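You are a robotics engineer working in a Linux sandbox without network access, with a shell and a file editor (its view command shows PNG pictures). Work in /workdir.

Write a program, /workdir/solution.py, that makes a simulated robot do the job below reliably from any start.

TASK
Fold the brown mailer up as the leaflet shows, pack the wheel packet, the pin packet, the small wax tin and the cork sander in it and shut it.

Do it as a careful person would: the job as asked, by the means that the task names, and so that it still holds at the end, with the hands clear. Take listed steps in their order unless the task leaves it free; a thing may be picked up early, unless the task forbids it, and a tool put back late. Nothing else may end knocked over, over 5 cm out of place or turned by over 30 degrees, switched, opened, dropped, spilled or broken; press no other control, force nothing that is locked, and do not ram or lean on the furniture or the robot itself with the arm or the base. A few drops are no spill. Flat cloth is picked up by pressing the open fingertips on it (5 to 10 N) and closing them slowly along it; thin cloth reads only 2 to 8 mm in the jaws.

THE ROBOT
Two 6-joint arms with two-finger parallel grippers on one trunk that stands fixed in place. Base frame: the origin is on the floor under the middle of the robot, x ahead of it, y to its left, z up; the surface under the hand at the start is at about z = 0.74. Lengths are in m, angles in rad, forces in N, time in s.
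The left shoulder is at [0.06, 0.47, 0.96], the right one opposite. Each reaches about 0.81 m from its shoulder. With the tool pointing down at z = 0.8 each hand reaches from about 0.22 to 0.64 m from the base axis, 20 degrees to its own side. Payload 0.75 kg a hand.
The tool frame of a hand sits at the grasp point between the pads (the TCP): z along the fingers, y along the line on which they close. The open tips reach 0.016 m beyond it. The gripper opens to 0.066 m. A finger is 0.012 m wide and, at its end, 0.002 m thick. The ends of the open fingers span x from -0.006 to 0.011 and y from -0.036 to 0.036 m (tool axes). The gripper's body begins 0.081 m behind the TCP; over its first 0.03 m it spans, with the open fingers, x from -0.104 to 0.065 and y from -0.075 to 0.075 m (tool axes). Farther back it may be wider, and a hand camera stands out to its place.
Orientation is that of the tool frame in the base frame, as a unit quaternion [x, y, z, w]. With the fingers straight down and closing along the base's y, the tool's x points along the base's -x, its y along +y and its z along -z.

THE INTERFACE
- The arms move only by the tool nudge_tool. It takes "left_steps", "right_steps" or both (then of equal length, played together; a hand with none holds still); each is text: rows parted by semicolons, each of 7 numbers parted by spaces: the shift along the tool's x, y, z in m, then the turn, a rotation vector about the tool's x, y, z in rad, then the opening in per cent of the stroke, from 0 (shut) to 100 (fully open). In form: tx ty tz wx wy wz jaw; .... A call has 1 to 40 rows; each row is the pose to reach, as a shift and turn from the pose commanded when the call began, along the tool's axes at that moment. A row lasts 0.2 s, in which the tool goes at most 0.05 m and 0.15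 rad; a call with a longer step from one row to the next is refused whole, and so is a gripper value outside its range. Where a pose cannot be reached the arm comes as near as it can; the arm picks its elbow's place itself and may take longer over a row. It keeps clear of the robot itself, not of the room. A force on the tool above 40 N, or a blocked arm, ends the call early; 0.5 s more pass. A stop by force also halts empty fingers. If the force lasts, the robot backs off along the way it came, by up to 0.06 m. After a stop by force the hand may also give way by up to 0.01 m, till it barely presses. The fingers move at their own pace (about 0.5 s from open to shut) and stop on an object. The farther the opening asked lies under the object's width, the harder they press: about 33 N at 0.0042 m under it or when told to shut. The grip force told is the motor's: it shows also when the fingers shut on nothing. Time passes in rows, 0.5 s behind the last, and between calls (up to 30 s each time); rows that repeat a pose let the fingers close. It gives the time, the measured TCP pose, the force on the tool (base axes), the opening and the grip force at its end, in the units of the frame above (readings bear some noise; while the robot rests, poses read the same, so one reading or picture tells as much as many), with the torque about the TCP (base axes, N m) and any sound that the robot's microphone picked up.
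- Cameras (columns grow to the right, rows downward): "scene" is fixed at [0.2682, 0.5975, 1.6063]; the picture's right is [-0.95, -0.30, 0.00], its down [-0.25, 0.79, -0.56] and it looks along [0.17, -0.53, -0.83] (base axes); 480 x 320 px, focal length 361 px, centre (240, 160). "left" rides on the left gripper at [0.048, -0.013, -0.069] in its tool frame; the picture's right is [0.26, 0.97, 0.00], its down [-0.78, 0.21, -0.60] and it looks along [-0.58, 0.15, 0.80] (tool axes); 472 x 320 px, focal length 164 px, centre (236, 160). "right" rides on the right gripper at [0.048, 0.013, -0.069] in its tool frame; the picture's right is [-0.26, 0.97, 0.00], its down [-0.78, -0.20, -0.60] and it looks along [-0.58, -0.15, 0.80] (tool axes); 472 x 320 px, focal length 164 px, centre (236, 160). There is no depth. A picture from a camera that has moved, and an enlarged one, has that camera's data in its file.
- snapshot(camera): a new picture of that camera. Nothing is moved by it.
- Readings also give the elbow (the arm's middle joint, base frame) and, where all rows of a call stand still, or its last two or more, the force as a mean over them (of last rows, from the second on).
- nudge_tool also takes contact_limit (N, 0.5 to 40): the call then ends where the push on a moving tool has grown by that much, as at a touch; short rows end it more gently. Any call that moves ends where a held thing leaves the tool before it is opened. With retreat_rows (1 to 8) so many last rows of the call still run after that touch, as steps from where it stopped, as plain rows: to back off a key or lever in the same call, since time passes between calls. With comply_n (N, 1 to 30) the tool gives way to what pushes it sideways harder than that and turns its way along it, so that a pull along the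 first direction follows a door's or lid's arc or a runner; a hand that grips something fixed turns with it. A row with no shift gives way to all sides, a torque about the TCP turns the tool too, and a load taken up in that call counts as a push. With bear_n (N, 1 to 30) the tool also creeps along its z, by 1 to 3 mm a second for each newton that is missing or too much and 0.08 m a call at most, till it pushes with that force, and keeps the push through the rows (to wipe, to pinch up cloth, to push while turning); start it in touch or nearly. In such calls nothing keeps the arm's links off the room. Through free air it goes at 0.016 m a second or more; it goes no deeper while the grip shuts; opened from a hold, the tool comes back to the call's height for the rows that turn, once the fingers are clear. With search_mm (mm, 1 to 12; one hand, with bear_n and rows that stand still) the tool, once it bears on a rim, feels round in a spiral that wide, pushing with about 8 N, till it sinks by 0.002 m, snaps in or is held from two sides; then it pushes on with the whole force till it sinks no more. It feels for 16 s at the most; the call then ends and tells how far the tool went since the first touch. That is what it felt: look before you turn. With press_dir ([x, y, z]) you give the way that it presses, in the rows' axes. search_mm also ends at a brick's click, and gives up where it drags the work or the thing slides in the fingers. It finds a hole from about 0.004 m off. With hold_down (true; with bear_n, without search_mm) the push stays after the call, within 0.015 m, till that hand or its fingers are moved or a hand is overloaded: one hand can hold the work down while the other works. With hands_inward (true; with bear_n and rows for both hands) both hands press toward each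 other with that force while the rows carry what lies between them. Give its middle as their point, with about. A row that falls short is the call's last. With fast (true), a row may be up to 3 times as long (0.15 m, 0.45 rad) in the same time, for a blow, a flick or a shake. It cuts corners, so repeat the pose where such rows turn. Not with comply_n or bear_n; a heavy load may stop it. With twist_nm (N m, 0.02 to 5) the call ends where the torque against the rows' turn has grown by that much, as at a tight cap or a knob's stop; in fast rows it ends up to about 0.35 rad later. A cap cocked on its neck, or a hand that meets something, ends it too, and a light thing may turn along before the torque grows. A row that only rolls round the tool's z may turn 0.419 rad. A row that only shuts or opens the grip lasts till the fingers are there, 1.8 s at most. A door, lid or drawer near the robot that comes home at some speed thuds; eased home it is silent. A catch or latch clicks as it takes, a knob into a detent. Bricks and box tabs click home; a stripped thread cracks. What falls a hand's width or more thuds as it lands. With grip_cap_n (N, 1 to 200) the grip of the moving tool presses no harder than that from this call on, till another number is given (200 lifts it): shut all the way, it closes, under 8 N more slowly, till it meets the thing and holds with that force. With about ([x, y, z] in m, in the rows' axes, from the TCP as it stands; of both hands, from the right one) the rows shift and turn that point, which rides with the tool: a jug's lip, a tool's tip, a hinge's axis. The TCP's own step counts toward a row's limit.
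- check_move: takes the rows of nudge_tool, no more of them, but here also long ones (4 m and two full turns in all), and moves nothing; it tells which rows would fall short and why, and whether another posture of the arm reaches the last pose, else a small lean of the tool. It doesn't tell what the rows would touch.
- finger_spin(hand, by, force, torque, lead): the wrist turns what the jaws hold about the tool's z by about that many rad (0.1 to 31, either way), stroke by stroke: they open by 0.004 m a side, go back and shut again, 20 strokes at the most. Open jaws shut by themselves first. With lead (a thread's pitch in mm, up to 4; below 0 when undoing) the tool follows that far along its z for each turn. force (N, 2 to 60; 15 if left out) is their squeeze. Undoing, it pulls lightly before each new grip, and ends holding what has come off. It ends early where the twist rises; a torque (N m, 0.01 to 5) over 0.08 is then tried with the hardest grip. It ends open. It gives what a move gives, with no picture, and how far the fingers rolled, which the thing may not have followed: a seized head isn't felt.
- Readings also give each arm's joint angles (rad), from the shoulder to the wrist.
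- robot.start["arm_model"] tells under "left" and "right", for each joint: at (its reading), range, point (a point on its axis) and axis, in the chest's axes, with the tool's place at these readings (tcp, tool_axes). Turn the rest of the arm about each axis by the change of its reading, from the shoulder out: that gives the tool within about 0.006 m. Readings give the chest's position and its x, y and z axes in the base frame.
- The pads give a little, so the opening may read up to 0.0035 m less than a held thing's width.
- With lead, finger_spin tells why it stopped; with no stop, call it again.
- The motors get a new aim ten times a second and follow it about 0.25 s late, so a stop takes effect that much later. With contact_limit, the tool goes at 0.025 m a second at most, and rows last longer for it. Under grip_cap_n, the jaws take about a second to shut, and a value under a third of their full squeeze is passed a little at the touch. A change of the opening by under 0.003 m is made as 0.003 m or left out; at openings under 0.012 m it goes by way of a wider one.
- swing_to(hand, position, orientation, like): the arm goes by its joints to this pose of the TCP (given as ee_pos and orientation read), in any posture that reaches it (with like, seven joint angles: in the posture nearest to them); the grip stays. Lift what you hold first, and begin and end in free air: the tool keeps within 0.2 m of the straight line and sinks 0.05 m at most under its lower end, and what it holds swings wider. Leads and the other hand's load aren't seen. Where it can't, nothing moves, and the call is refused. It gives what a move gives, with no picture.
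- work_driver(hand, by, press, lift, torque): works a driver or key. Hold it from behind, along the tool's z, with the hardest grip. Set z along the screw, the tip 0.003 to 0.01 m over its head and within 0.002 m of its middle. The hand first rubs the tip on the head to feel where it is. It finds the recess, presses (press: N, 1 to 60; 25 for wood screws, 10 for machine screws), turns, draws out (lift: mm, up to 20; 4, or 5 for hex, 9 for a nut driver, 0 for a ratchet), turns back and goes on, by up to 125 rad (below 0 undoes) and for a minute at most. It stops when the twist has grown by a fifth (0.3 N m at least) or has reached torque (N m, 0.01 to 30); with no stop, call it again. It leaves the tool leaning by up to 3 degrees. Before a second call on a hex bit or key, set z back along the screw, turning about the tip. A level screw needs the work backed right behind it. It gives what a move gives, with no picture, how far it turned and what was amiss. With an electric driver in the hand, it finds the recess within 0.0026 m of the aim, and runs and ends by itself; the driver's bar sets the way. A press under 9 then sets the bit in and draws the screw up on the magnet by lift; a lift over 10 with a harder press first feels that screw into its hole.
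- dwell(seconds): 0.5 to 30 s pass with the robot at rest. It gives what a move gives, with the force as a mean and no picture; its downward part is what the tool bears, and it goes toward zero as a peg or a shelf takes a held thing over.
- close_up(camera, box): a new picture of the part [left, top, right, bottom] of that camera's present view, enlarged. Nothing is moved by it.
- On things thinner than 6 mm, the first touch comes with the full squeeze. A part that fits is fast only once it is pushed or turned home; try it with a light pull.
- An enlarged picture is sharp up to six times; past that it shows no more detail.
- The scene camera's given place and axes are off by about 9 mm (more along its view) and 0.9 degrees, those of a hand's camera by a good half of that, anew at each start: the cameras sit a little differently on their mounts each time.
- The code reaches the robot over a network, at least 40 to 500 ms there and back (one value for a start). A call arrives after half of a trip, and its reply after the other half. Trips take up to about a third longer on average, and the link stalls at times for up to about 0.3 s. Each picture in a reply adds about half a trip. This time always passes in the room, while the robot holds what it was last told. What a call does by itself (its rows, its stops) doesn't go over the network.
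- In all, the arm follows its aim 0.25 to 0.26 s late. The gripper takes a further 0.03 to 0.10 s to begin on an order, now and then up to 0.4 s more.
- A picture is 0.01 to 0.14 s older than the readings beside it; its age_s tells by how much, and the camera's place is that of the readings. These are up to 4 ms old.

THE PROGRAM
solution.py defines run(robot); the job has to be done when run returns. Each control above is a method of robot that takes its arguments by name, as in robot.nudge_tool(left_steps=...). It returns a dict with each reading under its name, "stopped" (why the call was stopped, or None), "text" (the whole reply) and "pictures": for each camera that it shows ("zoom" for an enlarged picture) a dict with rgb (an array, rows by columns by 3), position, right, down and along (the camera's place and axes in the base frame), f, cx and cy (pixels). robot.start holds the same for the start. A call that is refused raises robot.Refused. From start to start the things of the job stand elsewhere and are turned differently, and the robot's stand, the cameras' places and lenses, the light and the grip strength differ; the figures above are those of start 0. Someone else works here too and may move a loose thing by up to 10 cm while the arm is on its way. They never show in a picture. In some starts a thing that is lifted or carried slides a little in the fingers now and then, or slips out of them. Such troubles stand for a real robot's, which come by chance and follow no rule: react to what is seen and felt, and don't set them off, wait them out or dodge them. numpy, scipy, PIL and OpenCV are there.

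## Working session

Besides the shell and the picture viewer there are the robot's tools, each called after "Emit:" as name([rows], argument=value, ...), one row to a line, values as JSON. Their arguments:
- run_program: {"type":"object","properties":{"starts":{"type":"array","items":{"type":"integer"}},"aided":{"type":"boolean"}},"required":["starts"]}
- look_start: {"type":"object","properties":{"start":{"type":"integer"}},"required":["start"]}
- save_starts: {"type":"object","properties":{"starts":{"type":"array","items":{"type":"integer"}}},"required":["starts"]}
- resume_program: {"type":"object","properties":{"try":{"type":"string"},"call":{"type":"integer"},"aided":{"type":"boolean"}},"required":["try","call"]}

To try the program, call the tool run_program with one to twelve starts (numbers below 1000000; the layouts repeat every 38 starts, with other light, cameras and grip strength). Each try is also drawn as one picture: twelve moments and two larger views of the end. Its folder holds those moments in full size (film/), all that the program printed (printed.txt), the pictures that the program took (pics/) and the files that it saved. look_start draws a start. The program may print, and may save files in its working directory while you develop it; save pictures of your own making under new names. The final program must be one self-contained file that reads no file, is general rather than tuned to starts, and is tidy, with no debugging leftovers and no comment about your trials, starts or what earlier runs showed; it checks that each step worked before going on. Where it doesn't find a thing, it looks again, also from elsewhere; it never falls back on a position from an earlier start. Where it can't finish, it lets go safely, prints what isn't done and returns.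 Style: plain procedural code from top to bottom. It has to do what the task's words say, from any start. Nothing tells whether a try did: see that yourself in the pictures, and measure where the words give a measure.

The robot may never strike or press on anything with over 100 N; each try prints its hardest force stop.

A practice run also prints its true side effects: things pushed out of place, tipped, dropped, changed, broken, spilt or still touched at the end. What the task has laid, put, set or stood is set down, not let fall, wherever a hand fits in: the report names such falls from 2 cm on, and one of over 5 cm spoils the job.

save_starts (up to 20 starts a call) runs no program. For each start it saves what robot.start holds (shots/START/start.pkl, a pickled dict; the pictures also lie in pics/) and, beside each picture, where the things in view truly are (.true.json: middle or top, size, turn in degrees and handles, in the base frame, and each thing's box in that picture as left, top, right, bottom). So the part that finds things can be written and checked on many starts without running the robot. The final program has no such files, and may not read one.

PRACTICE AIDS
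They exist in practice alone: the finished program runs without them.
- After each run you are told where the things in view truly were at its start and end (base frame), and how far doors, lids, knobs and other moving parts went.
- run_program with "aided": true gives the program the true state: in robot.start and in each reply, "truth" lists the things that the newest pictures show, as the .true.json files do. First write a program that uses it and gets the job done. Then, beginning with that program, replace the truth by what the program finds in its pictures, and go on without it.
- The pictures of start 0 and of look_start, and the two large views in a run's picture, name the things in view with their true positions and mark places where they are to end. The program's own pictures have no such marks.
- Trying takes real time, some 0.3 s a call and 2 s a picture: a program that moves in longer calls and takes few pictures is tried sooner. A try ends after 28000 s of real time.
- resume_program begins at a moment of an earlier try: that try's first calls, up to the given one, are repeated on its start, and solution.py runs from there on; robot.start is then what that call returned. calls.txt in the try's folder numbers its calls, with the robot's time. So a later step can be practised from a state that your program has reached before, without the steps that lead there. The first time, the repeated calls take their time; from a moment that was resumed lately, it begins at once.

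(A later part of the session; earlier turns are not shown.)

```bash
cd /workdir/dev; cat head.py kin.py arm.py model.py view.py
```

```text
import numpy as np
import cv2
from scipy.ndimage import map_coordinates
from scipy.spatial.transform import Rotation as Rot


def unit(v):
    v = np.asarray(v, float)
    return v / np.linalg.norm(v)


def rotv(v):
    return cv2.Rodrigues(np.asarray(v, float).reshape(3, 1))[0]


def turn_of(R):
    return Rot.from_matrix(R).as_rotvec()


def frame(z, y):
    """Tool axes with the fingers along z, closing as nearly as may be along y."""
    z = unit(z)
    y = unit(np.asarray(y, float) - z * np.dot(y, z))
    return np.column_stack([np.cross(y, z), y, z])


SIDE = {'left': 1, 'right': -1}
UPPER, FORE, HAND, BEND = 0.3059, 0.2999, 0.1999, 0.1962


def shoulder(h):
    return np.array([0.06, 0.47 * SIDE[h], 0.96])


def joints(h, p, R, flip=False):
    """Joint angles (six) for a TCP pose, or None when the wrist is out of reach."""
    w = p - HAND * R[:, 2] - shoulder(h)
    d = np.linalg.norm(w)
    if not 0.1 < d < UPPER + FORE - 0.001:
        return None
    az = np.arctan2(w[1], w[0])
    line = np.arctan2(np.hypot(w[0], w[1]), w[2])
    upper = line - np.arccos((UPPER ** 2 + d * d - FORE ** 2) / (2 * UPPER * d))
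    fore = line + np.arccos((FORE ** 2 + d * d - UPPER ** 2) / (2 * FORE * d))
    M = (rotv([0, 0, az]) @ rotv([0, fore, 0])).T @ R
    s = -1 if flip else 1
    roll = np.arctan2(s * M[1, 2], s * M[0, 2])
    pitch = s * np.arccos(np.clip(M[2, 2], -1, 1))
    spin = np.arctan2(s * M[2, 1], -s * M[2, 0])
    k = -SIDE[h]
    return np.array([k * az, upper - BEND, fore - upper + BEND, k * roll, pitch, k * spin])


def pose_of(h, q):
    k = -SIDE[h]
    A = rotv([0, 0, k * q[0]])
    F = A @ rotv([0, q[1] + q[2], 0])
    R = F @ rotv([0, 0, k * q[3]]) @ rotv([0, q[4], 0]) @ rotv([0, 0, k * q[5]])
    return shoulder(h) + UPPER * (A @ rotv([0, q[1] + BEND, 0]))[:, 2] + FORE * F[:, 2] + HAND * R[:, 2], R


def jacobian(h, q):
    """Rows: TCP shift and turn (base axes) for a turn of each joint."""
    p, R = pose_of(h, q)
    J = np.zeros((6, 6))
    for j in range(6):
        p1, R1 = pose_of(h, q + 1e-6 * np.eye(6)[j])
        M = R1 @ R.T
        J[:, j] = np.r_[p1 - p, M[2, 1], M[0, 2], M[1, 0]] / 1e-6
    return J


def weight(q):
    """Gravity's moment on the shoulder, in kg m."""
    return 0.741 * np.sin(q[1] + BEND) + 0.453 * np.sin(q[1] + q[2]) + 0.09 * np.sin(q[1] + q[2] + q[4] * np.cos(q[3]))


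TIP = np.array([0.0025, 0, 0.016])
UP = np.array([0, 0, 1.0])
STIFF = np.array([250.0, 265, 227, 30, 100, 30])
S = {}


class Trouble(Exception):
    pass


def note_readings(r):
    for h in SIDE:
        if h + '_ee_pos' in r:
            a = S[h]
            a['p'] = np.array(r[h + '_ee_pos'])
            a['R'] = Rot.from_quat(r[h + '_orientation']).as_matrix()
            a['q'] = np.delete(r[h + '_joint angles'], 2)
            a['q'][:3] += np.linalg.lstsq(jacobian(h, a['q'])[:3, :3], a['p'] - pose_of(h, a['q'])[0], rcond=0.05)[0]
            a['f'] = np.array(r.get(h + '_mean force', r[h + '_ft_force']))
            a['gap'] = r[h + '_finger_gap']
    return r


def call(name, **args):
    return note_readings(getattr(S['robot'], name)(**args))


def tip_pose(h, q):
    """Where the fingertips truly are at these joint readings."""
    p, R = pose_of(h, q + S[h]['off'])
    return p + R @ TIP + S[h]['bias'], R


def tip(h):
    return tip_pose(h, S[h]['q'])[0]


def aim(h):
    return tip_pose(h, S[h]['want'])


def reading_for(h, P, R):
    q = joints(h, P - R @ TIP - S[h]['bias'], R)
    return None if q is None else q - S[h]['off']


def lag(h, q, way):
    """How far the command must lead each joint as it moves this way (-1 to 1) against its friction."""
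    g = weight(q)
    friction = np.array([0.003, 0.003 + 0.019 * g, 0.007, 0.003, 0.005, 0.003])
    trim = S[h]['trim']
    return way * friction + np.array([0, 0.0 - 0.026 * g, -0.004, 0, 0, 0]) + np.where(way > 0, trim[0], trim[1]) * np.abs(way)


def settle(h):
    """Command the pose that the arm reads, so that the command is known again."""
    a = S[h]
    a['cmd'] = a['p'], a['R']
    call('swing_to', hand=h, position=a['p'].tolist(), orientation=Rot.from_matrix(a['R']).as_quat().tolist())
    a['want'] = a['q'].copy()


def begin(robot):
    S['robot'] = robot
    for h in SIDE:
        S[h] = dict(off=np.zeros(6), mount=np.zeros(6), way=np.zeros(6), trim=np.zeros((2, 6)), push=np.zeros(3), bias=np.zeros(3))
    note_readings(robot.start)
    call('dwell', seconds=0.5)
    for h in SIDE:
        settle(h)
        S[h]['jaw'] = min(100.0, round(S[h]['gap'] / 0.066 * 100 + 0.4))


def line(h, points, step=0.03, turn=0.1):
    """Joint rows that take the fingertips straight through points, each (place, axes, opening)."""
    p, R = aim(h)
    rows = []
    for p1, R1, jaw in points:
        w = turn_of(R.T @ R1)
        n = max(1, int(np.ceil(max(np.linalg.norm(p1 - p) / step, np.linalg.norm(w) / turn) - 1e-6)))
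        for k in range(1, n + 1):
            q = reading_for(h, p + (p1 - p) * k / n, R @ rotv(w * k / n))
            if q is None:
                raise Trouble('the %s arm cannot reach %s' % (h, np.round(p1, 3)))
            rows.append((q, jaw))
        p, R = p1, R1
    return rows


def sweep(h, q1, jaw, q0=None):
    """Joint rows that turn all joints evenly to q1."""
    q0 = S[h]['want'] if q0 is None else q0
    n = int(max(np.abs(q1 - q0).max() / 0.1, np.abs((q1 - q0)[[1, 2, 4]].sum()) / 0.1,
                np.linalg.norm(pose_of(h, q1)[0] - pose_of(h, q0)[0]) / 0.035)) + 1
    return [(q0 + (q1 - q0) * k / n, jaw) for k in range(1, n + 1)]


def play(rows, push=None, learn=False, **options):
    """Play joint rows of one or both arms; push is the force that a hand is to exert from now on."""
    n = max(len(v) for v in rows.values())
    poses = {}
    for h, v in rows.items():
        a = S[h]
        a['push'] = np.asarray((push or {}).get(h, np.zeros(3)), float)
        last, poses[h] = a['q'], []
        for q, jaw in v + [v[-1]] * (n - len(v)):
            a['way'] = np.clip(a['way'] + (q - last) / 0.0015, -1, 1)
            lead = lag(h, q, a['way'])
            if a['push'].any():
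                lead = lead + jacobian(h, q)[:3].T @ a['push'] / STIFF
            poses[h].append(pose_of(h, q + lead) + (jaw,))
            last = q
    steps = {h: [] for h in rows}
    for k in range(n):
        before = {h: steps[h][-1] if k else S[h]['cmd'] for h in rows}
        w = {h: turn_of(before[h][1].T @ poses[h][k][1]) for h in rows}
        m = int(max(max(np.linalg.norm(poses[h][k][0] - before[h][0]) / 0.048, np.linalg.norm(w[h]) / 0.145) for h in rows)) + 1
        for h in rows:
            p, R = before[h][:2]
            steps[h] += [(p + (poses[h][k][0] - p) * i / m, R @ rotv(w[h] * i / m), poses[h][k][2]) for i in range(1, m + 1)]
    start = {h: S[h]['q'] for h in rows}
    k = 0
    while k < len(steps[h]):
        end = min(k + 40, len(steps[h]))
        for h in rows:
            while any(np.linalg.norm(turn_of(S[h]['cmd'][1].T @ R)) > 2.8 for _, R, _ in steps[h][k:end]):
                end -= 1
        text = {}
        for h in rows:
            p0, R0 = S[h]['cmd']
            text[h + '_steps'] = ';'.join(' '.join('%.6f' % x for x in [*(R0.T @ (p - p0)), *turn_of(R0.T @ R), jaw])
                                          for p, R, jaw in steps[h][k:end])
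            S[h]['cmd'], S[h]['jaw'] = steps[h][end - 1][:2], steps[h][end - 1][2]
        r = call('nudge_tool', **text, **options)
        if r['stopped'] or 'out of reach' in r['text']:
            for h in rows:
                a = S[h]
                a['cmd'], a['want'], a['way'] = (a['p'], a['R']), a['q'].copy(), np.zeros(6)
            print('move cut short:', r['stopped'] or r['text'][r['text'].index('out of reach'):].split('\n')[0])
            return False
        k = end
    for h, v in rows.items():
        a = S[h]
        a['want'] = v[-1][0]
        if learn:
            moved = (np.abs(a['way']) > 0.99) & ((a['q'] - start[h]) * a['way'] > 0.004)
            miss = np.clip(a['want'] - a['q'], -0.01, 0.01) * moved
            a['trim'] += 0.6 * np.array([miss * (a['way'] > 0), miss * (a['way'] < 0)])
    return True


def go(h, P, R=None, jaw=None, step=0.03, turn=0.1, push=None, **options):
    point = np.asarray(P, float), aim(h)[1] if R is None else R, S[h]['jaw'] if jaw is None else jaw
    return play({h: line(h, [point], step, turn)}, push=None if push is None else {h: push}, **options)


def swing(h, P, R, jaw=None):
    q = reading_for(h, np.asarray(P, float), R)
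    if q is None:
        raise Trouble('the %s arm cannot reach %s' % (h, np.round(P, 3)))
    return play({h: sweep(h, q, S[h]['jaw'] if jaw is None else jaw)}, learn=True)


def grip(h, jaw, force=200):
    """Move only the fingers; gives the gap at which they come to rest."""
    S[h]['jaw'] = jaw
    for _ in range(4):
        gap = S[h]['gap']
        call('nudge_tool', **{h + '_steps': '0 0 0 0 0 0 %.1f' % jaw}, grip_cap_n=force)
        if abs(S[h]['gap'] - gap) < 0.001 or abs(S[h]['gap'] - 0.00066 * jaw) < 0.001:
            break
    return S[h]['gap']


# The blank, in mm: u to the right, v toward the lid. Each panel: parent, a point on its crease, crease direction, outline.
CARD = 3.0
TABLE = 0.74


def mirrored(half):
    return half + [(-u, v) for u, v in half[::-1]]


PANELS = {
    'base': (None, None, None, mirrored([(93.3, -56.5), (93.3, 56.5)])),
    'front': ('base', (0, -56.5), (-1, 0), mirrored([(4.2, -104.6), (8.8, -108.6), (11, -114.8), (89.9, -114.8), (89.9, -56.5)])),
    'back': ('base', (0, 56.5), (1, 0), mirrored([(89.9, 56.5), (89.9, 114.4)])),
    'lid': ('back', (0, 114.4), (1, 0), mirrored([(82.2, 114.4), (82.2, 224.6)])),
    'flap': ('lid', (0, 224.3), (1, 0), mirrored([(77.3, 224.6), (77.2, 254.2), (75.5, 262.9), (70.7, 270.4), (62.7, 275.2), (55, 276.7)])),
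}
EAR = [(89.9, 59.6), (137.8, 59.7), (141.8, 63.7), (141.8, 96.7), (117.6, 110.6), (89.9, 112.5)]
for tag, sign in (('R', 1), ('L', -1)):
    for name, parent, crease, outline in (
            ('outer', 'base', 93.3, [(93.3, -56.9), (99, -57.8), (151.3, -57.8), (151.3, 57.8), (99, 57.8), (93.3, 56.9)]),
            ('top', 'outer' + tag, 151.3, [(151.3, -53.7), (158, -53.5), (158, 53.5), (151.3, 53.7)]),
            ('inner', 'top' + tag, 158, [(158, -53.5), (213.5, -50.6), (213.5, 50.6), (158, 53.5)]),
            ('earF', 'front', 89.9, [(u, -v) for u, v in EAR[::-1]]),
            ('earB', 'back', 89.9, EAR),
            ('wing', 'lid', 81.9, [(82.2, 117.5), (91.2, 119), (98.8, 123), (106.5, 129.3), (114.6, 138.8), (123.3, 150.9),
                                   (130.4, 163.7), (130.4, 200.8), (82.2, 217.6)])):
        PANELS[name + tag] = (parent, (sign * crease, 0), (0, -sign), [(sign * u, v) for u, v in outline[::sign]])
SLOTS = [[(a * 84.2, b * 17.8), (a * 84.2, b * 41.4), (a * 88.9, b * 41.4), (a * 88.9, b * 17.8)][::a * b] for a in (1, -1) for b in (1, -1)]


def fold(angles):
    """Each panel's rotation and offset in the mailer's frame, for crease angles in degrees."""
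    out = {}
    for name, (parent, at, axis, _) in PANELS.items():
        if parent is None:
            out[name] = np.eye(3), np.zeros(3)
            continue
        R0, t0 = out[parent]
        c, s = np.cos(np.radians(angles.get(name, 0))), np.sin(np.radians(angles.get(name, 0)))
        x, y = axis
        R = np.array([[c + x * x * (1 - c), 0, y * s], [0, c + y * y * (1 - c), -x * s], [-y * s, x * s, c]])
        p = np.array([at[0], at[1], CARD / 2])
        out[name] = R0 @ R, t0 + R0 @ (p - R @ p)
    return out


def mount_camera(h, picture):
    """Note where a hand's camera sits on the tool, and the ray that passes just clear of the fingers."""
    a = S[h]
    a['lens'] = a['R'].T @ (picture['position'] - a['p'])
    a['ray'] = a['R'].T @ unit(picture['along'] - 0.33 * picture['down'])


def view_pose(h, target, azimuth, tilt, distance, spin):
    """The fingertips' pose that aims the hand's camera at the target; the angles count from the arm's own direction."""
    a = S[h]
    out = rotv(UP * np.radians(azimuth * SIDE[h])) @ unit((target - shoulder(h)) * [1, 1, 0])
    d = out * np.sin(np.radians(tilt)) - UP * np.cos(np.radians(tilt))
    R = frame(d, np.cross(UP, target - shoulder(h))) @ rotv([0, 0, np.radians(spin * SIDE[h])]) @ frame(a['ray'], [0, 1, 0]).T
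    return target - d * distance + R @ (TIP - a['lens']), R


def easy(h, P, R):
    """Whether the arm takes this pose well inside its joints' ranges, and short of the leaflet."""
    q = reading_for(h, P, R)
    wrist = P - R[:, 2] * 0.216
    return (q is not None and 0.3 < q[4] < 2.1 and abs(q[3]) < 2.6 and abs(q[5]) < 2.9 and q[1] < 1.1 and 0.45 < q[2] < 2.9
            and max(X[0] - 0.4 * (X[2] - TABLE) for X in (P, wrist, P - R @ [0.11, 0, 0.13])) < 0.56)


ROUND = {  # azimuth, tilt, distance and spin of the views that calibrate each arm
    'left': [(-30, 40, 0.38, -150), (-120, 40, 0.26, -150), (90, 40, 0.26, -30), (-60, 40, 0.32, -60), (0, 40, 0.26, 60),
             (120, 20, 0.26, 90), (-90, 40, 0.26, 60), (-30, 40, 0.38, 90), (60, 40, 0.26, -120)],
    'right': [(30, 40, 0.32, 30), (-30, 40, 0.26, -30), (0, 40, 0.38, -120), (-60, 40, 0.38, -150), (0, 40, 0.38, 150), (30, 20, 0.38, 150)]}


def rest(h):
    P = np.array([0.33, 0.42 * SIDE[h], 1.0])
    swing(h, P, frame(-UP, np.cross(UP, P - shoulder(h))), 100)
```

```bash
cd /workdir/dev; cat dbg.py exph.py moves.py fold2.py
```

```text
# ---- development helpers ----
import pickle
np.set_printoptions(precision=4, suppress=True, linewidth=160)
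LOG=[]; TR={}; SEEN=[]
OUT=open('out.txt','w')
def print(*a):
    OUT.write(' '.join(str(x) for x in a)+'\n'); OUT.flush()
SHORT={'front wall':'front','back wall':'back','lid':'lid','tuck flap':'flap'}
for _s,_t in(('left','L'),('right','R')):
    SHORT.update({_s+' outer wall':'outer'+_t,_s+' wall top':'top'+_t,_s+' inner wall':'inner'+_t,_s+' front ear':'earF'+_t,_s+' back ear':'earB'+_t,_s+' lid wing':'wing'+_t})
def _truth(r):
    if 'truth' in r:
        SEEN.clear()
        for t in r['truth']:
            n=t['name'].replace('brown mailer ',''); n=SHORT.get(n,n); TR[n]=t; SEEN.append(n)
def call(name, **args):
    r=note_readings(getattr(S['robot'], name)(**args)); _truth(r); S['t']=r.get('t',S.get('t',0))
    r['state']={h:{k:np.copy(S[h][k]) for k in('off','mount','way','q','want') if k in S[h]} for h in SIDE}
    LOG.append((name,args,r))
    for l in r['text'].split('\n'):
        if 'sound' in l or 'click' in l or 'heard' in l: print('   SOUND',l)
    return r
def save(): pickle.dump(LOG,open('log.pkl','wb'))
def tangles(names=None):
    return ' '.join('%s=%.0f'%(n,TR[n]['now']) for n in sorted(SEEN) if 'now' in TR[n] and (abs(TR[n]['now'])>.7 if names is None else n in names))
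def tframe():
    m=TR['brown mailer']; return np.array([m['centre'][0],m['centre'][1],.74]),rotv([0,0,np.radians(m['yaw'])])
def rep(tag,h='left'):
    m=TR.get('brown mailer'); B=S['B']
    print('#%d'%len(LOG),tag,h[0],np.round(B.T@(tip(h)-S['c'])*1000,1),'F',np.round(B.T@S[h]['f']),'g%.1f'%(S[h]['gap']*1000),*(['| box',np.round(B.T@(np.array(m['centre'])-S['c'])*1000),m['yaw'],m['tilt'],tangles()] if m else []))


def W(u,v,z): return S['c']+S['B']@np.array([u,v,z])/1000
def D(u,v,z): return S['B']@np.array([u,v,z],float)
def tl(d,t):
    t=np.radians(t); return unit(D(d[0],d[1],0))*np.sin(t)-np.array([0,0,np.cos(t)])
def best(h,p,z,y):
    c=[]
    for s in (1,-1):
        R=frame(z,s*np.asarray(y)); q=reading_for(h,p,R)
        if q is not None: c.append((abs(q[5]),s,R))
    return min(c)[2]
def radial(h,P,t,spin=0):
    d=P-shoulder(h); d[2]=0; d=unit(d); t=np.radians(t)
    return frame(d*np.sin(t)-np.array([0,0,np.cos(t)]),np.cross([0,0,1],d))@rotv([0,0,spin])
def project(pic, P):
    d = np.asarray(P) - pic['position']
    z = d @ pic['along']
    return np.stack([pic['cx'] + pic['f'] * (d @ pic['right']) / z, pic['cy'] + pic['f'] * (d @ pic['down']) / z], -1)
def snap(c): return call('snapshot', camera=c)['pictures'][c]
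def zoom(c, box): return call('close_up', camera=c, box=[float(b) for b in box])['pictures']['zoom']
def scenezoom(P, half=45):
    c = np.clip(project(S['scene'], P), [half, half / 1.5], [480 - half, 320 - half / 1.5])
    return zoom('scene', [c[0] - half, c[1] - half / 1.5, c[0] + half, c[1] + half / 1.5])
def setup(robot):
    robot_is_mock='G' in vars(robot); S['mock']=robot_is_mock
    _truth(robot.start); begin(robot)
    S['scene']=snap('scene'); S['angles']={}
    S['c'],S['B']=tframe()
    S['left']['off']=np.radians([2.2,1.5,-1.6,-7.1,1.9,1.0]); S['right']['off']=np.radians([-.5,-.9,1.6,1.8,-1.6,.6])
    S['left']['bias'][2]=.0022; S['right']['bias'][2]=-.0019
def locate():
    if not S['mock']: S['c'],S['B']=tframe()


def land(h, P, above=0.006, force=6):
    """Lower the fingertips onto whatever lies at P until they press lightly."""
    go(h, P + UP * (above + 0.012), step=0.015, learn=True)
    go(h, P + UP * above, step=0.006, learn=True)
    free = S[h]['f'][2]
    for z in np.arange(above - 0.0015, -0.012, -0.0015):
        go(h, P + UP * z)
        if S[h]['f'][2] - free > force:
            return
    raise Trouble('the %s hand felt nothing where the mailer should lie' % h)


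def bear(h, points, force, **options):
    """Follow the points while pushing straight down with this force."""
    return play({h: line(h, points, **options)}, bear_n=force, press_dir=(S[h]['cmd'][1].T @ -UP).tolist())


def away(h, shift):
    """Draw the hand off; the robot stops once where a held thing leaves the fingers."""
    P = aim(h)[0] + shift
    for _ in range(2):
        if go(h, P, step=0.015):
            return


def finger(h, d):
    """The tip of the finger that lies toward d."""
    P, R = tip_pose(h, S[h]['q'])
    return P + R[:, 1] * np.sign(R[:, 1] @ d) * S[h]['gap'] / 2


def fing(h, d):
    c, B = tframe()
    print('      A', np.round(B.T @ (finger(h, -d) - c) * 1000, 1), 'B', np.round(B.T @ (finger(h, d) - c) * 1000, 1), np.round(B.T @ S[h]['f']), 'g%.1f' % (S[h]['gap'] * 1000), tangles())


def pinch_roll(edge, inward, roll, cap, give, h='left', clear=6, lean=0):
    """Raise a flat panel: one finger presses behind its crease, the other takes its edge, and the hand rolls."""
    d = D(*inward, 0)
    axis = np.cross(UP, d)
    pivot = W(*edge, CARD) + d * (0.066 - clear / 1000)
    R = best(h, pivot, tl((0, 1), lean), d)

    def pose(a, jaw=100):
        M = rotv(axis * np.radians(a))
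        return pivot - M @ d * 0.033, M @ R, jaw

    def heights(a, force=12):
        bear(h, [pose(a)] * 3, force)
        return finger(h, -d)[2], finger(h, d)[2]

    P0, R0, _ = pose(-5)
    swing(h, P0 + UP * 0.08, R0, 100)
    grip(h, 100, cap)
    land(h, P0 + UP * 0.003, force=4)
    pivot = pivot + aim(h)[0] - P0
    table, a = heights(-5)[0], 0.5
    A, card = heights(a)
    B = card
    print('   step %.1f' % ((card - table) * 1000))
    held = card - table > 0.0015 or S['mock']
    if held:
        for _ in range(4):
            miss = (A - table) - (B - card) - 0.0007
            if abs(miss) < 0.00025:
                break
            a -= 0.8 * np.degrees(miss / 0.066)
            A, B = heights(a, 14)
        held = grip(h, 66, cap) > 0.047 or S['mock']; fing(h, d)
    if held:
        jaw = (S[h]['gap'] - give) / 0.00066
        bear(h, [pose(a + (roll - a) * (k / 36) ** 1.6, jaw) for k in range(1, 37)], 10); fing(h, d)
    away(h, UP * 0.05 + d * 0.01); settle(h); rep('off')
    return held


def panel_pose(hold, angles, back=0, gap=0):
    """The hand on a panel (name, place, heading, side), turned back about the fingertip on the panel's outer face."""
    panel, at, heading, sign = hold
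    M, t = fold(angles)[panel]
    normal, z, back = S['B'] @ M[:, 2], S['B'] @ M @ unit([*heading, 0]), np.radians(back)
    y, z = np.cos(back) * normal - np.sin(back) * z, np.cos(back) * z + np.sin(back) * normal
    P = W(*(M @ [*at, CARD / 2] + t))
    if gap:
        P = P - normal * 0.0015 + y * gap / 2000
    return P, frame(z, sign * y), min(100, gap / 0.66)


def between(a, b, step=4):
    """Crease angles on the way from a to b."""
    n = int(max(abs(b.get(k, 0) - a.get(k, 0)) for k in {**a, **b}) / step) + 1
    return [{k: a.get(k, 0) + (b.get(k, 0) - a.get(k, 0)) * i / n for k in {**a, **b}} for i in range(1, n + 1)]


def take(hold, angles, gap=44, h='left', back=0.035):
    P, R, _ = panel_pose(hold, angles)
    before = P - unit(R[:, 2] * [1, 1, 0]) * back
    swing(h, before + UP * 0.07, R, gap / 0.66)
    go(h, before, step=0.01, learn=True)
    go(h, P, step=0.006); rep('at edge')
    grip(h, 0); rep('gripped')
    if not 0.001 < S[h]['gap'] < 0.008: raise Trouble('missed')


def bend(hold, path, h='left'):
    for a, b in zip(path, path[1:]):
        S["angles"].update({k: np.nan for k in b})
        play({h: line(h, [panel_pose(hold, c) for c in between(a, b)])}); rep('bend')
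        S['angles'].update(b)


def let_go(gap=24, h='left', back=0.05):
    grip(h, gap / 0.66)
    P, R = aim(h)
    away(h, -R[:, 2] * back); rep('off')


def carry(c1, yaw1, h='left', **options):
    """Move the hand so that the mailer, held by it, comes to this place and heading."""
    P, R = aim(h)
    c0, B0 = S['c'], S['B']
    c1 = np.array([*c1, TABLE])
    turn = turn_of(rotv([0, 0, np.radians(yaw1)]) @ B0.T)
    points = [(c0 + (c1 - c0) * s + rotv(turn * s) @ (P - c0), rotv(turn * s) @ R, S[h]['jaw']) for s in np.linspace(0, 1, 9)[1:]]
    play({h: line(h, points, step=0.01, turn=0.05)}, **options)
    S['c'], S['B'] = c1, rotv(turn) @ B0


def drag(at, c1, yaw1, h='left'):
    P = W(*at, 3)
    swing(h, P + UP * 0.08, best(h, P, -UP, D(0, 1, 0)), 100)
    land(h, P, force=4); rep('on')
    carry(c1, yaw1, bear_n=6); rep('dragged')
    go(h, aim(h)[0] + UP * 0.06); settle(h)


def hold_down(at, force=16, h='right'):
    """Pin the mailer to the table with the open fingertips of the idle hand."""
    P = W(*at, CARD)
    tilt = np.interp(np.hypot(*(P - shoulder(h))[:2]), [0.55, 0.64, 0.72], [5, 28, 47])
    R = radial(h, P, tilt)
    swing(h, P + UP * 0.16 + D(0.04 * np.sign(at[0]), 0, 0), R, 100)
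    land(h, P, force=4)
    play({h: line(h, [(aim(h)[0], R, 100)] * 6)}, bear_n=force, press_dir=(S[h]['cmd'][1].T @ -UP).tolist(), hold_down=True)
    rep('held', h)


def on_face(panel, at, angles, off=0):
    """The point off mm beyond a panel's outer face."""
    M, t = fold(angles)[panel]
    return W(*(M @ [*at, -off] + t))


def toward(azimuth, tilt, su=-1):
    """Tool axes, camera on top, for fingers tilted toward an azimuth (0 inward from the side, 90 toward the lid)."""
    d = D(-su * np.cos(np.radians(azimuth)), np.sin(np.radians(azimuth)), 0)
    return frame(d * np.sin(np.radians(tilt)) - UP * np.cos(np.radians(tilt)), np.cross(d, UP))


def back_ear_pose(su, wall, e):
    ear = 'earB' + 'LR'[su > 0]
    P = on_face(ear, (su * 130, 72), {'back': wall, ear: e}, 4.5)
    return P, toward(np.interp(e, [70, 160], [0, 65]), np.interp(e, [30, 90], [44, 38]), su), 0


def front_ear_pose(su, wall, e, sign, r=30):
    ear = 'earF' + 'LR'[su > 0]
    angles = {'front': wall, ear: e}
    off = 9 * np.cos(np.radians(e / 2))
    a = on_face('front', (su * (89.9 - r), -95), angles, off)
    b = on_face(ear, (su * (89.9 + r), -95), angles, off)
    z = tl((0, 1), np.interp(e, [0, 120], [10, 0]))
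    return (a + b) / 2, frame(z, sign * (a - b)), min(100, np.linalg.norm(a - b) / 0.00066)


def chain(su, outer, top, inner):
    t = 'LR'[su > 0]
    return {'outer' + t: outer, 'top' + t: top, 'inner' + t: inner}


WRAP = np.array([  # outer wall, top strip, inner wall; the hand's tilt and its lean toward the front; its place on the inner wall
    (22, 0, 0, 48, 15, 25, 42), (50, 2, 2, 48, 18, 28, 42), (75, 4, 4, 48, 22, 32, 42), (90, 14, 12, 46, 26, 36, 43),
    (90, 45, 12, 40, 32, 40, 44), (90, 62, 15, 32, 38, 42, 42), (90, 70, 35, 20, 43, 42, 37), (90, 70, 62, 8, 47, 42, 32),
    (90, 70, 85, 0, 50, 42, 28), (90, 70, 102, 0, 50, 42, 27)])


def wrap_pose(su, outer, top, inner, tilt, lean, v, r):
    """One fingertip on the inner wall, the other finger behind the outer wall."""
    M, t = fold(chain(su, outer, top, inner))['inner' + 'LR'[su > 0]]
    b = M @ [su * (158 + r), v, 0] + t
    tilt, lean = np.radians([tilt, lean])
    y = np.array([-su * np.cos(tilt), 0, np.sin(tilt)])
    gap = np.clip((96 - su * b[0]) / np.cos(tilt) + np.interp(inner, [12, 55], [10, 0]), 12, 66)
    z = np.array([-su * np.sin(tilt), np.tan(lean), -np.cos(tilt)])
    return W(*(b - y * gap / 2)), frame(D(*z), D(*y) * -su), gap / 0.66


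def stages(table, n):
    """Rows of a table with n steps from each to the next."""
    return [a + (b - a) * k / n for a, b in zip(table, table[1:]) for k in range(1, n + 1)]


def tip_pose_of(su, wall, a, sign, drop=0.0):
    """The hand on the front wall while the box is tipped by a degrees over a side crease."""
    P, R, _ = panel_pose(('front', (-su * 30, -100), (su * 0.64, 0.77), sign), {'front': wall})
    M, pivot = rotv(D(0, su * np.radians(a), 0)), W(su * 93.3, 0, 1.5)
    return pivot + M @ (P - pivot) - UP * drop, M @ R, 0
```

```bash
cd /workdir/dev; cat steps.py lid.py exp.py exp_full.py exp_wrap3.py
```

```text
def pic(u=-80, half=60): scenezoom(W(u,0,40),half)
def look(t,u=-80):
    pic(u); rep(t)


def follow(h, points, step=0.03, turn=0.1, **options):
    """Play through the points, going on where the robot stops because the card leaves the fingers."""
    for _ in range(3):
        if play({h: line(h, points, step, turn)}, **options):
            return
        near = np.argmin([np.linalg.norm(p[0] - tip(h)) for p in points])
        points = points[min(near + 1, len(points) - 1):]


def upright(R):
    axis = np.cross(R[:, 2], -UP)
    return rotv(axis / np.sinc(np.arcsin(min(1, np.linalg.norm(axis))) / np.pi)) @ R


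def via(h, P, R, jaw, u):
    """Turn the hand in front of the mailer, clear of its lid, on the way to P."""
    swing(h, W(np.clip((tip(h) - S['c']) @ D(1000, 0, 0), -130, 130), -90, 150), upright(aim(h)[1]))
    swing(h, W(u, -90, 150), upright(R), jaw)
    swing(h, P, R)


def park():
    away('right', UP * 0.04)
    away('right', UP * 0.06 - unit(aim('right')[1][:, 2] * [1, 1, 0]) * 0.05)
    P = np.array([0.35, -0.35, 0.95])
    swing('right', P, radial('right', P, 0)); settle('right')


def hold_wall(su, force=16, h='right', v=-14, jaw=75, u=84):
    """Pin the mailer by the top of a finished side wall."""
    P, R = W(su * u, v, 60), toward(0, 45, su)
    swing(h, P + UP * 0.08 + D(su * 0.05, 0, 0), R, jaw)
    land(h, P, force=4)
    play({h: line(h, [(aim(h)[0], R, jaw)] * 6)}, bear_n=force, press_dir=(S[h]['cmd'][1].T @ -UP).tolist(), hold_down=True)
    rep('held', h)


def ears(su, back, front, sign, h='left'):
    t = 'LR'[su > 0]
    P, R, _ = back_ear_pose(su, back, -20)
    out = D(su * .05, 0, .05)
    via(h, P + out + UP * .08, R, 0, su * 150); go(h, P + out, learn=True); S['angles']['earB' + t] = np.nan; go(h, P, step=.015, learn=True); rep('behind')
    follow(h, [back_ear_pose(su, back, e) for e in range(-15, 166, 5)]); rep('peak')
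    follow(h, [back_ear_pose(su, back, e) for e in range(150, 69, -10)])
    away(h, -aim(h)[1][:, 2] * .07); rep('off'); S['angles']['earB' + t] = 85
    P, R, j = front_ear_pose(su, front, -10, sign)
    out = D(0, -.012, 0)
    via(h, P + out + UP * .08, R, j, su * 100); S['angles']['earF' + t] = np.nan; go(h, P + out, learn=True, step=.015); go(h, P, step=.006); rep('before')
    follow(h, [front_ear_pose(su, front, e, sign) for e in range(-6, 163, 4)]); rep('peak')
    follow(h, [front_ear_pose(su, front, e, sign) for e in range(150, 69, -10)])
    away(h, UP * .08); rep('off'); S['angles']['earF' + t] = 85


def tip_over(su, wall, sign, station, h='left'):
    P, R, _ = tip_pose_of(su, wall, 0, sign)
    via(h, P - R[:, 2] * .05 + UP * .07, R, 60, -su * 60); go(h, P - R[:, 2] * .04, learn=True); go(h, P, step=.01); rep('at wall')
    grip(h, 0); rep('gripped')
    A = S['angles']; S['angles'] = {k: np.nan for k in PANELS}
    play({h: line(h, [tip_pose_of(su, wall, e, sign, .002 * min(1, e / 20)) for e in range(4, 81, 4)])}); look('tipped', 0)
    play({h: line(h, [tip_pose_of(su, wall, e, sign) for e in range(76, -1, -4)] + [tip_pose_of(su, 91, 0, sign)])}); rep('down')
    if station: carry(*station); rep('carried')
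    let_go(40); S['angles'] = A; A.update(chain(su, 35, 0, 0)); away(h, UP * .1)


def wrap(su, h='left'):
    P, R, j = wrap_pose(su, *WRAP[0])
    out = D(su * .05, 0, .015)
    via(h, P + out + UP * .12, R, j, su * 160); go(h, P + out, learn=True); S['angles'].update(chain(su, np.nan, 0, 0)); go(h, P, step=.015); rep('behind')
    S['angles'].update({k + 'LR'[su > 0]: np.nan for k in ('earF', 'earB')})
    follow(h, [wrap_pose(su, *r) for r in stages(WRAP[:6], 6)]); rep('over')
    for k in range(5,9): follow(h, [wrap_pose(su, *r) for r in stages(WRAP[k:k+2], 6)]); rep('wrapped')
    grip(h, 0, 16); look('squeezed', su * 80)
    for f in (10, 16, 22, 22):
        bear(h, [(*aim(h), 0)] * 5, f); rep('bear')
    grip(h, 36); rep('open'); away(h, -aim(h)[1][:, 2] * .03 + UP * .07); settle(h); look('off', su * 80)
    S['angles'].update(chain(su, 90, 80, 100))


def press_top(su, h='left'):
    P = W(su * 87, -34, 63); R = best(h, P, tl((0, 1), 5), D(0, 1, 0))
    via(h, P + UP * .07 + D(0, -.02, 0), R, 0, su * 90); go(h, P + UP * .02, learn=True); go(h, P + UP * .003, step=.005, learn=True)
    for f in (12, 22):
        bear(h, [(*aim(h), 0)] * 8, f); rep('press %d' % f)
    away(h, UP * .06); settle(h); look('off', su * 80)
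    S['angles'].update(chain(su, 90, 90, 90))


def move_by_wall(su, legs, h='left'):
    P = W(su * 90, -18, 34); R = frame(tl((0, 1), 6), D(-su, 0, 0) * -su)
    via(h, P + UP * .08, R, 55, su * 90); go(h, P + UP * .04, learn=True); go(h, P, step=.01); grip(h, 0); rep('gripped')
    for leg in legs:
        carry(*leg); rep('carried')
    grip(h, 55); away(h, UP * .09)


def across(a, b, z, sign):
    """The hand pointing along z with its fingertips over a and at b."""
    d = a - b
    d = d - UP * (d @ z) / z[2]
    return b + d / 2, frame(z, sign * d), min(100, np.linalg.norm(d) / 0.00066)


def twist_pose(su, e, sign, loose=0):
    """One finger in front of the lid, the other behind the wing."""
    wing = 'wing' + 'LR'[su > 0]
    angles = {'back': 90, wing: e}
    a = on_face('lid', (su * np.interp(e, [0, 40], [64, 55]), 185), angles, -10 - loose)
    b = on_face(wing, (su * 116, 186), angles, np.interp(e, [0, 90], [13, 3]) + loose)
    return across(a, b, tl((-su * 0.5, 1), 24), sign)


def wing_pose(su, e, sign):
    """One finger behind the lid, the other outside the wing."""
    wing = 'wing' + 'LR'[su > 0]
    angles = {'back': 90, wing: e}
    off = 8 * np.cos(np.radians(e / 2))
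    a = on_face('lid', (su * 56, 190), angles, off)
    b = on_face(wing, (su * 112, 190), angles, off)
    return across(a, b, unit(D(-su * np.interp(e, [40, 110], [0.25, 0.45]), -np.interp(e, [40, 150], [0.24, 0]), -1)), sign)


def fold_wing(su, signs, peak=172, h='left'):
    t = 'LR'[su > 0]
    P, R, j = twist_pose(su, 0, signs[0], 10)
    out = D(su * .09, 0, 0)
    via(h, P + out + UP * .03, R, j, su * 170); go(h, P + out * .5, learn=True); go(h, P, step=.015, learn=True); rep('straddle')
    S['angles']['wing' + t] = np.nan
    for a, b in ((0, 51), (55, 116)):
        follow(h, [twist_pose(su, e, signs[0]) for e in range(a, b, 5)]); rep('twist')
    pic(0)
    follow(h, [twist_pose(su, e, signs[0], 3) for e in range(100, 39, -10)]); rep('back')
    S['angles']['wing' + t] = 55
    away(h, UP * .045 + D(0, -.015, 0)); away(h, D(su * .08, 0, 0))
    P, R, j = wing_pose(su, 35, signs[1])
    out = D(su * .02, .025, 0)
    swing(h, P + out + D(su * .08, 0, .03), R, j); go(h, P + out, learn=True); go(h, P, step=.01, learn=True); rep('outside')
    S['angles']['wing' + t] = np.nan
    for a, b in ((40, 111), (115, peak + 1)):
        follow(h, [wing_pose(su, e, signs[1]) for e in range(a, b, 3)]); rep('wrap')
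    pic(0)
    follow(h, [wing_pose(su, e, signs[1]) for e in range(160, 59, -10)])
    away(h, D(su * .05, .03, .03)); rep('off'); S['angles']['wing' + t] = 88


def flap_pose(lid, flap, tilt, sign, r=30, wide=0):
    """One fingertip on the flap, the other on the lid or behind it."""
    angles = {'back': 90, 'lid': lid, 'flap': flap}
    b = on_face('flap', (0, 224.3 + r), angles, 0.5)
    R = frame(tl((0, 1), tilt), D(0, -sign, 0))
    back, normal = -sign * R[:, 1], D(0, np.cos(np.radians(lid)), np.sin(np.radians(lid)))
    gap = min(0.056, (on_face('lid', (0, 200), angles, 0.5) - b) @ normal / (back @ normal) + np.interp(flap, [40, 95], [0.02, 0]))
    return b + back * (gap - wide / 1000) / 2, R, min(100, (gap + wide / 1000) / 0.00066)


def crease_pose(lid, flap, sign, gap=0):
    """The fingers along the flap, their tips near its crease."""
    P, R, _ = panel_pose(('flap', (0, 238), (0, -1), sign), {'back': 90, 'lid': lid, 'flap': flap})
    return P, R, gap / 0.66


FLAP = np.array([(0, 0), (-6, 20), (-14, 60), (-16, 112)])
WRAPF = np.array([(-3, 35, -18), (4, 60, -20), (14, 85, -24), (20, 105, -18), (24, 127, -3), (28, 127, 1)])


def shut(sign, h='left'):
    P, R, j = crease_pose(0, 0, sign, 60)
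    swing(h, P + D(-.16, -.01, .03), R, j); go(h, P + D(-.06, 0, 0), learn=True); go(h, P, step=.01, learn=True); rep('astride')
    S['angles'].update(lid=np.nan)
    grip(h, 0); rep('gripped')
    follow(h, [crease_pose(*r, sign) for r in stages(FLAP, 10)]); look('flap', 0)
    grip(h, 30)
    follow(h, [crease_pose(l, f, sign, 24) for l, f in stages(np.array([(-16, 112), (-3, 55)]), 10)]); rep('back')
    away(h, -aim(h)[1][:, 2] * .06); look('off', 0)
    P, R, j = flap_pose(*WRAPF[0], sign)
    swing(h, P + D(0, -.03, .07), upright(R), j); go(h, P - R[:, 2] * .03, R, learn=True); go(h, P, step=.01); rep('on')
    for k in range(5): follow(h, [flap_pose(*r, sign) for r in stages(WRAPF[k:k + 2], 6)]); rep('wrap')
    pic(0)
    park(); rep('parked')
    T = np.array([(28, 127, 1), (52, 127, 25), (62, 124, 32), (71, 116, 36)])
    for k in range(3): follow(h, [flap_pose(*r, sign) for r in stages(T[k:k + 2], 6)]); rep('closing')
    pic(0)
    follow(h, [flap_pose(71, 116, 36, sign, wide=w) for w in (8, 16, 24, 30)]); look('released', 0)
def shot(h,T,c,tag):
    P,R=view_pose(h,T,*c)
    if not easy(h,P,R): print('skip',h,c); return
    swing(h,P,R,100); call('dwell',seconds=.5); snap(h); LOG[-1][2]['tag']=tag
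def run(robot):
    LOG.append(('start',{},robot.start))
    _truth(robot.start); begin(robot); S['mock']='G' in vars(robot)
    try:
        for h in SIDE: mount_camera(h,robot.start['pictures'][h])
        rest('right'); rest('left'); snap('scene')
        shot('left',np.array([.38,.2,.74]),(0,17,.42,0),'over')
        c,B=tframe(); S['c'],S['B']=c,B
        T=np.clip(c+B[:,1]*.03,[.33,.14,0],[.40,.26,1])
        for v in ROUND['left']: shot('left',T,v,'cal')
        rest('left')
        for v in ROUND['right']: shot('right',T-[0,.1,0],v,'cal')
        shot('right',np.array([.40,-.12,.74]),(0,20,.38,0),'goods')
        G=np.array(TR['goods board']['centre'])
        for s in (-100,100): shot('right',G,(0,20,.28,s),'goods')
        for n,s in zip(('wheel packet','pin packet','small wax tin','cork sander'),(0,60,-60,0)): shot('right',np.array(TR[n]['centre']),(0,28,.17,s),n)
    except Trouble as e: print('TROUBLE',e)
    finally:
        save()
def pic(u=-80): scenezoom(W(u,0,30),50)
def lift(name,e,d):
    e=np.array(e,float)
    for _ in range(6):
        n=int(TR[name]['now']>8) if name in TR and name[:3]=='ear' else _>0
        if not pinch_roll(e,d,(34,40)[n],(5,3)[n],(.007,.010)[n]): e-=np.array(d)*3.5
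        locate()
        if TR[name]['now']>(19 if S['mock'] else 21 if name[:3]=='ear' else 18): S['angles'][name]=28; return
    raise Trouble('flat')
def wall(name,ear,sv,first=None,second=None):
    lift(ear,(-141.8,sv*80),(1,0))
    hold=(ear,(-118,sv*82),(1,0),1)
    if panel_pose(hold,{ear:90})[1][:,0]@D(0,-1,0)<0: hold=hold[:3]+(-1,)
    take(hold,{ear:42},40)
    if first: carry(*first); rep('carried')
    bend(hold,[{ear:42},{ear:118},{ear:62}]); let_go(); locate()
    hold=(ear,(-104,sv*98),(.84,-sv*.54),1)
    if panel_pose(hold,{name:90})[1][2,0]<0: hold=hold[:3]+(-1,)
    take(hold,{ear:59},26)
    bend(hold,[{ear:59},{name:30,ear:40},{name:50,ear:20}])
    if second: carry(*second); rep('carried')
    bend(hold,[{name:50,ear:20},{name:90},{name:125,ear:-25},{name:145,ear:-50}])
    for f in (16,26):
        bear('left',[panel_pose(hold,{name:152,ear:-58})]*8,f); rep('bear')
    settle('left')
    bend(hold,[{name:145,ear:-50},{name:125,ear:-25},{name:97,ear:0}])
    let_go(back=.07); settle('left'); locate(); S['angles'][name]=85
def ears(su,back,front):
    h='left'; t='LR'[su>0]
    P,R,_=back_ear_pose(su,back,-20)
    out=D(su*.05,0,.05)
    swing(h,P+out+UP*.08,R,0); go(h,P+out,learn=True); go(h,P,step=.015,learn=True); rep('behind')
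    S['angles']['earB'+t]=np.nan
    play({h:line(h,[back_ear_pose(su,back,e) for e in range(-15,166,5)])}); rep('ear')
    play({h:line(h,[back_ear_pose(su,back,e) for e in range(150,69,-10)])})
    away(h,-aim(h)[1][:,2]*.07); rep('off'); S['angles']['earB'+t]=88
    P,R,j=front_ear_pose(su,front,0,-1)
    out=D(0,-.012,0)
    swing(h,P+out+UP*.08,R,j); go(h,P+out,learn=True,step=.015); go(h,P,step=.006); rep('before')
    S['angles']['earF'+t]=np.nan
    play({h:line(h,[front_ear_pose(su,front,e,-1) for e in range(4,165,4)])}); rep('ear')
    play({h:line(h,[front_ear_pose(su,front,e,-1) for e in range(150,69,-10)])})
    away(h,UP*.08); rep('off'); S['angles']['earF'+t]=88
FG=[(0,0,42),(0,25,65),(30,20,50),(88,8,20)]
WR=[(46,40),(70,45),(88,55),(90,70),(90,90),(90,110),(90,130),(90,150),(90,165),(90,180)]
def run(robot):
    setup(robot)
    try:
        swing('right',np.array([.35,-.35,.9]),radial('right',np.array([.35,-.35,.9]),0))
        drag((-186,0),(.31,.24),-80); locate()
        lift('innerL',(-215,0),(1,0))
        wall('back','earBL',1,((.32,.31),-88),((.40,.31),-100))
        wall('front','earFL',-1,((.40,.31),-112))
        go('left',aim('left')[0]+UP*.1); rep('up')
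        hold_down((188,0)); locate()
        ears(-1,80,85); locate(); pic()
        hold=('innerL',(-190,-25),(1,.17),-1)
        take(hold,chain(-1,0,0,42),40)
        bend(hold,[chain(-1,*a) for a in FG]); pic()
        let_go(40); pic()
    except Trouble as e: print('TROUBLE',e)
    finally:
        save()
def pinch_pose(su,tilt,lean,v,z,gap):
    """inner fingertip's place when the jaws have shut on the wall; gap is the extra opening"""
    t,l=np.radians([tilt,lean]); y=np.array([-su*np.cos(t),0,np.sin(t)]); zz=np.array([-su*np.sin(t),np.tan(l),-np.cos(t)])
    shut=9+max(0,(60-z)*np.tan(-t-.13))
    return W(*(np.array([su*85.5,v,z])-y*(shut-gap)/2)),frame(D(*zz),D(*y)*-su),(shut+gap)/.66
def wrap2(su,h='left'):
    T=np.array([(22, 0, 0, 48, 15, 25, 42), (50, 2, 2, 48, 18, 28, 42), (75, 4, 4, 48, 22, 32, 42), (90, 14, 12, 46, 26, 36, 42),
    (90, 45, 12, 40, 32, 40, 42), (90, 65, 12, 32, 38, 42, 42), (90, 90, 15, 18, 40, 42, 40), (90, 90, 45, 2, 40, 42, 38)])
    P, R, j = wrap_pose(su, *T[0])
    out = D(su * .05, 0, .015)
    via(h, P + out + UP * .12, R, j, su * 160); go(h, P + out, learn=True); S['angles'].update(chain(su, np.nan, 0, 0)); go(h, P, step=.015); rep('behind')
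    S['angles'].update({k + 'LR'[su > 0]: np.nan for k in ('earF', 'earB')})
    follow(h, [wrap_pose(su, *r) for r in stages(T, 5)]); rep('wrapped')
    P,R,j=pinch_pose(su,-17,40,42,25,15); follow(h,[(P,R,j)],step=.004,turn=.04); rep('tilted')
    grip(h,j,18)
    follow(h,[pinch_pose(su,-17,40,42,25+(15-g)*.25,g) for g in np.arange(14,-5,-1.)]); rep('closed')
    grip(h,0,18); look('squeezed',80)
    follow(h,[pinch_pose(su,t,40+(17+t)*.6,42,28,0)[:2]+(0,) for t in range(-16,1)]); rep('level')
    for f in (10,16,22,22): bear(h, [(*aim(h), 0)] * 5, f); rep('bear')
    grip(h, 36); rep('open'); away(h, -aim(h)[1][:, 2] * .03 + UP * .07); settle(h); look('off', su * 80)
def run(robot):
    setup(robot)
    try:
        S['angles']={'back':89,'front':88,'earBL':90,'earFL':90,'earBR':85,'earFR':85,**chain(-1,90,90,90),**chain(1,34,0,0)}
        h='left'
        hold_wall(-1); snap('scene'); locate(); wrap2(1); press_top(1); park()
    except Trouble as e: print('TROUBLE',e)
    finally:
        save()
```

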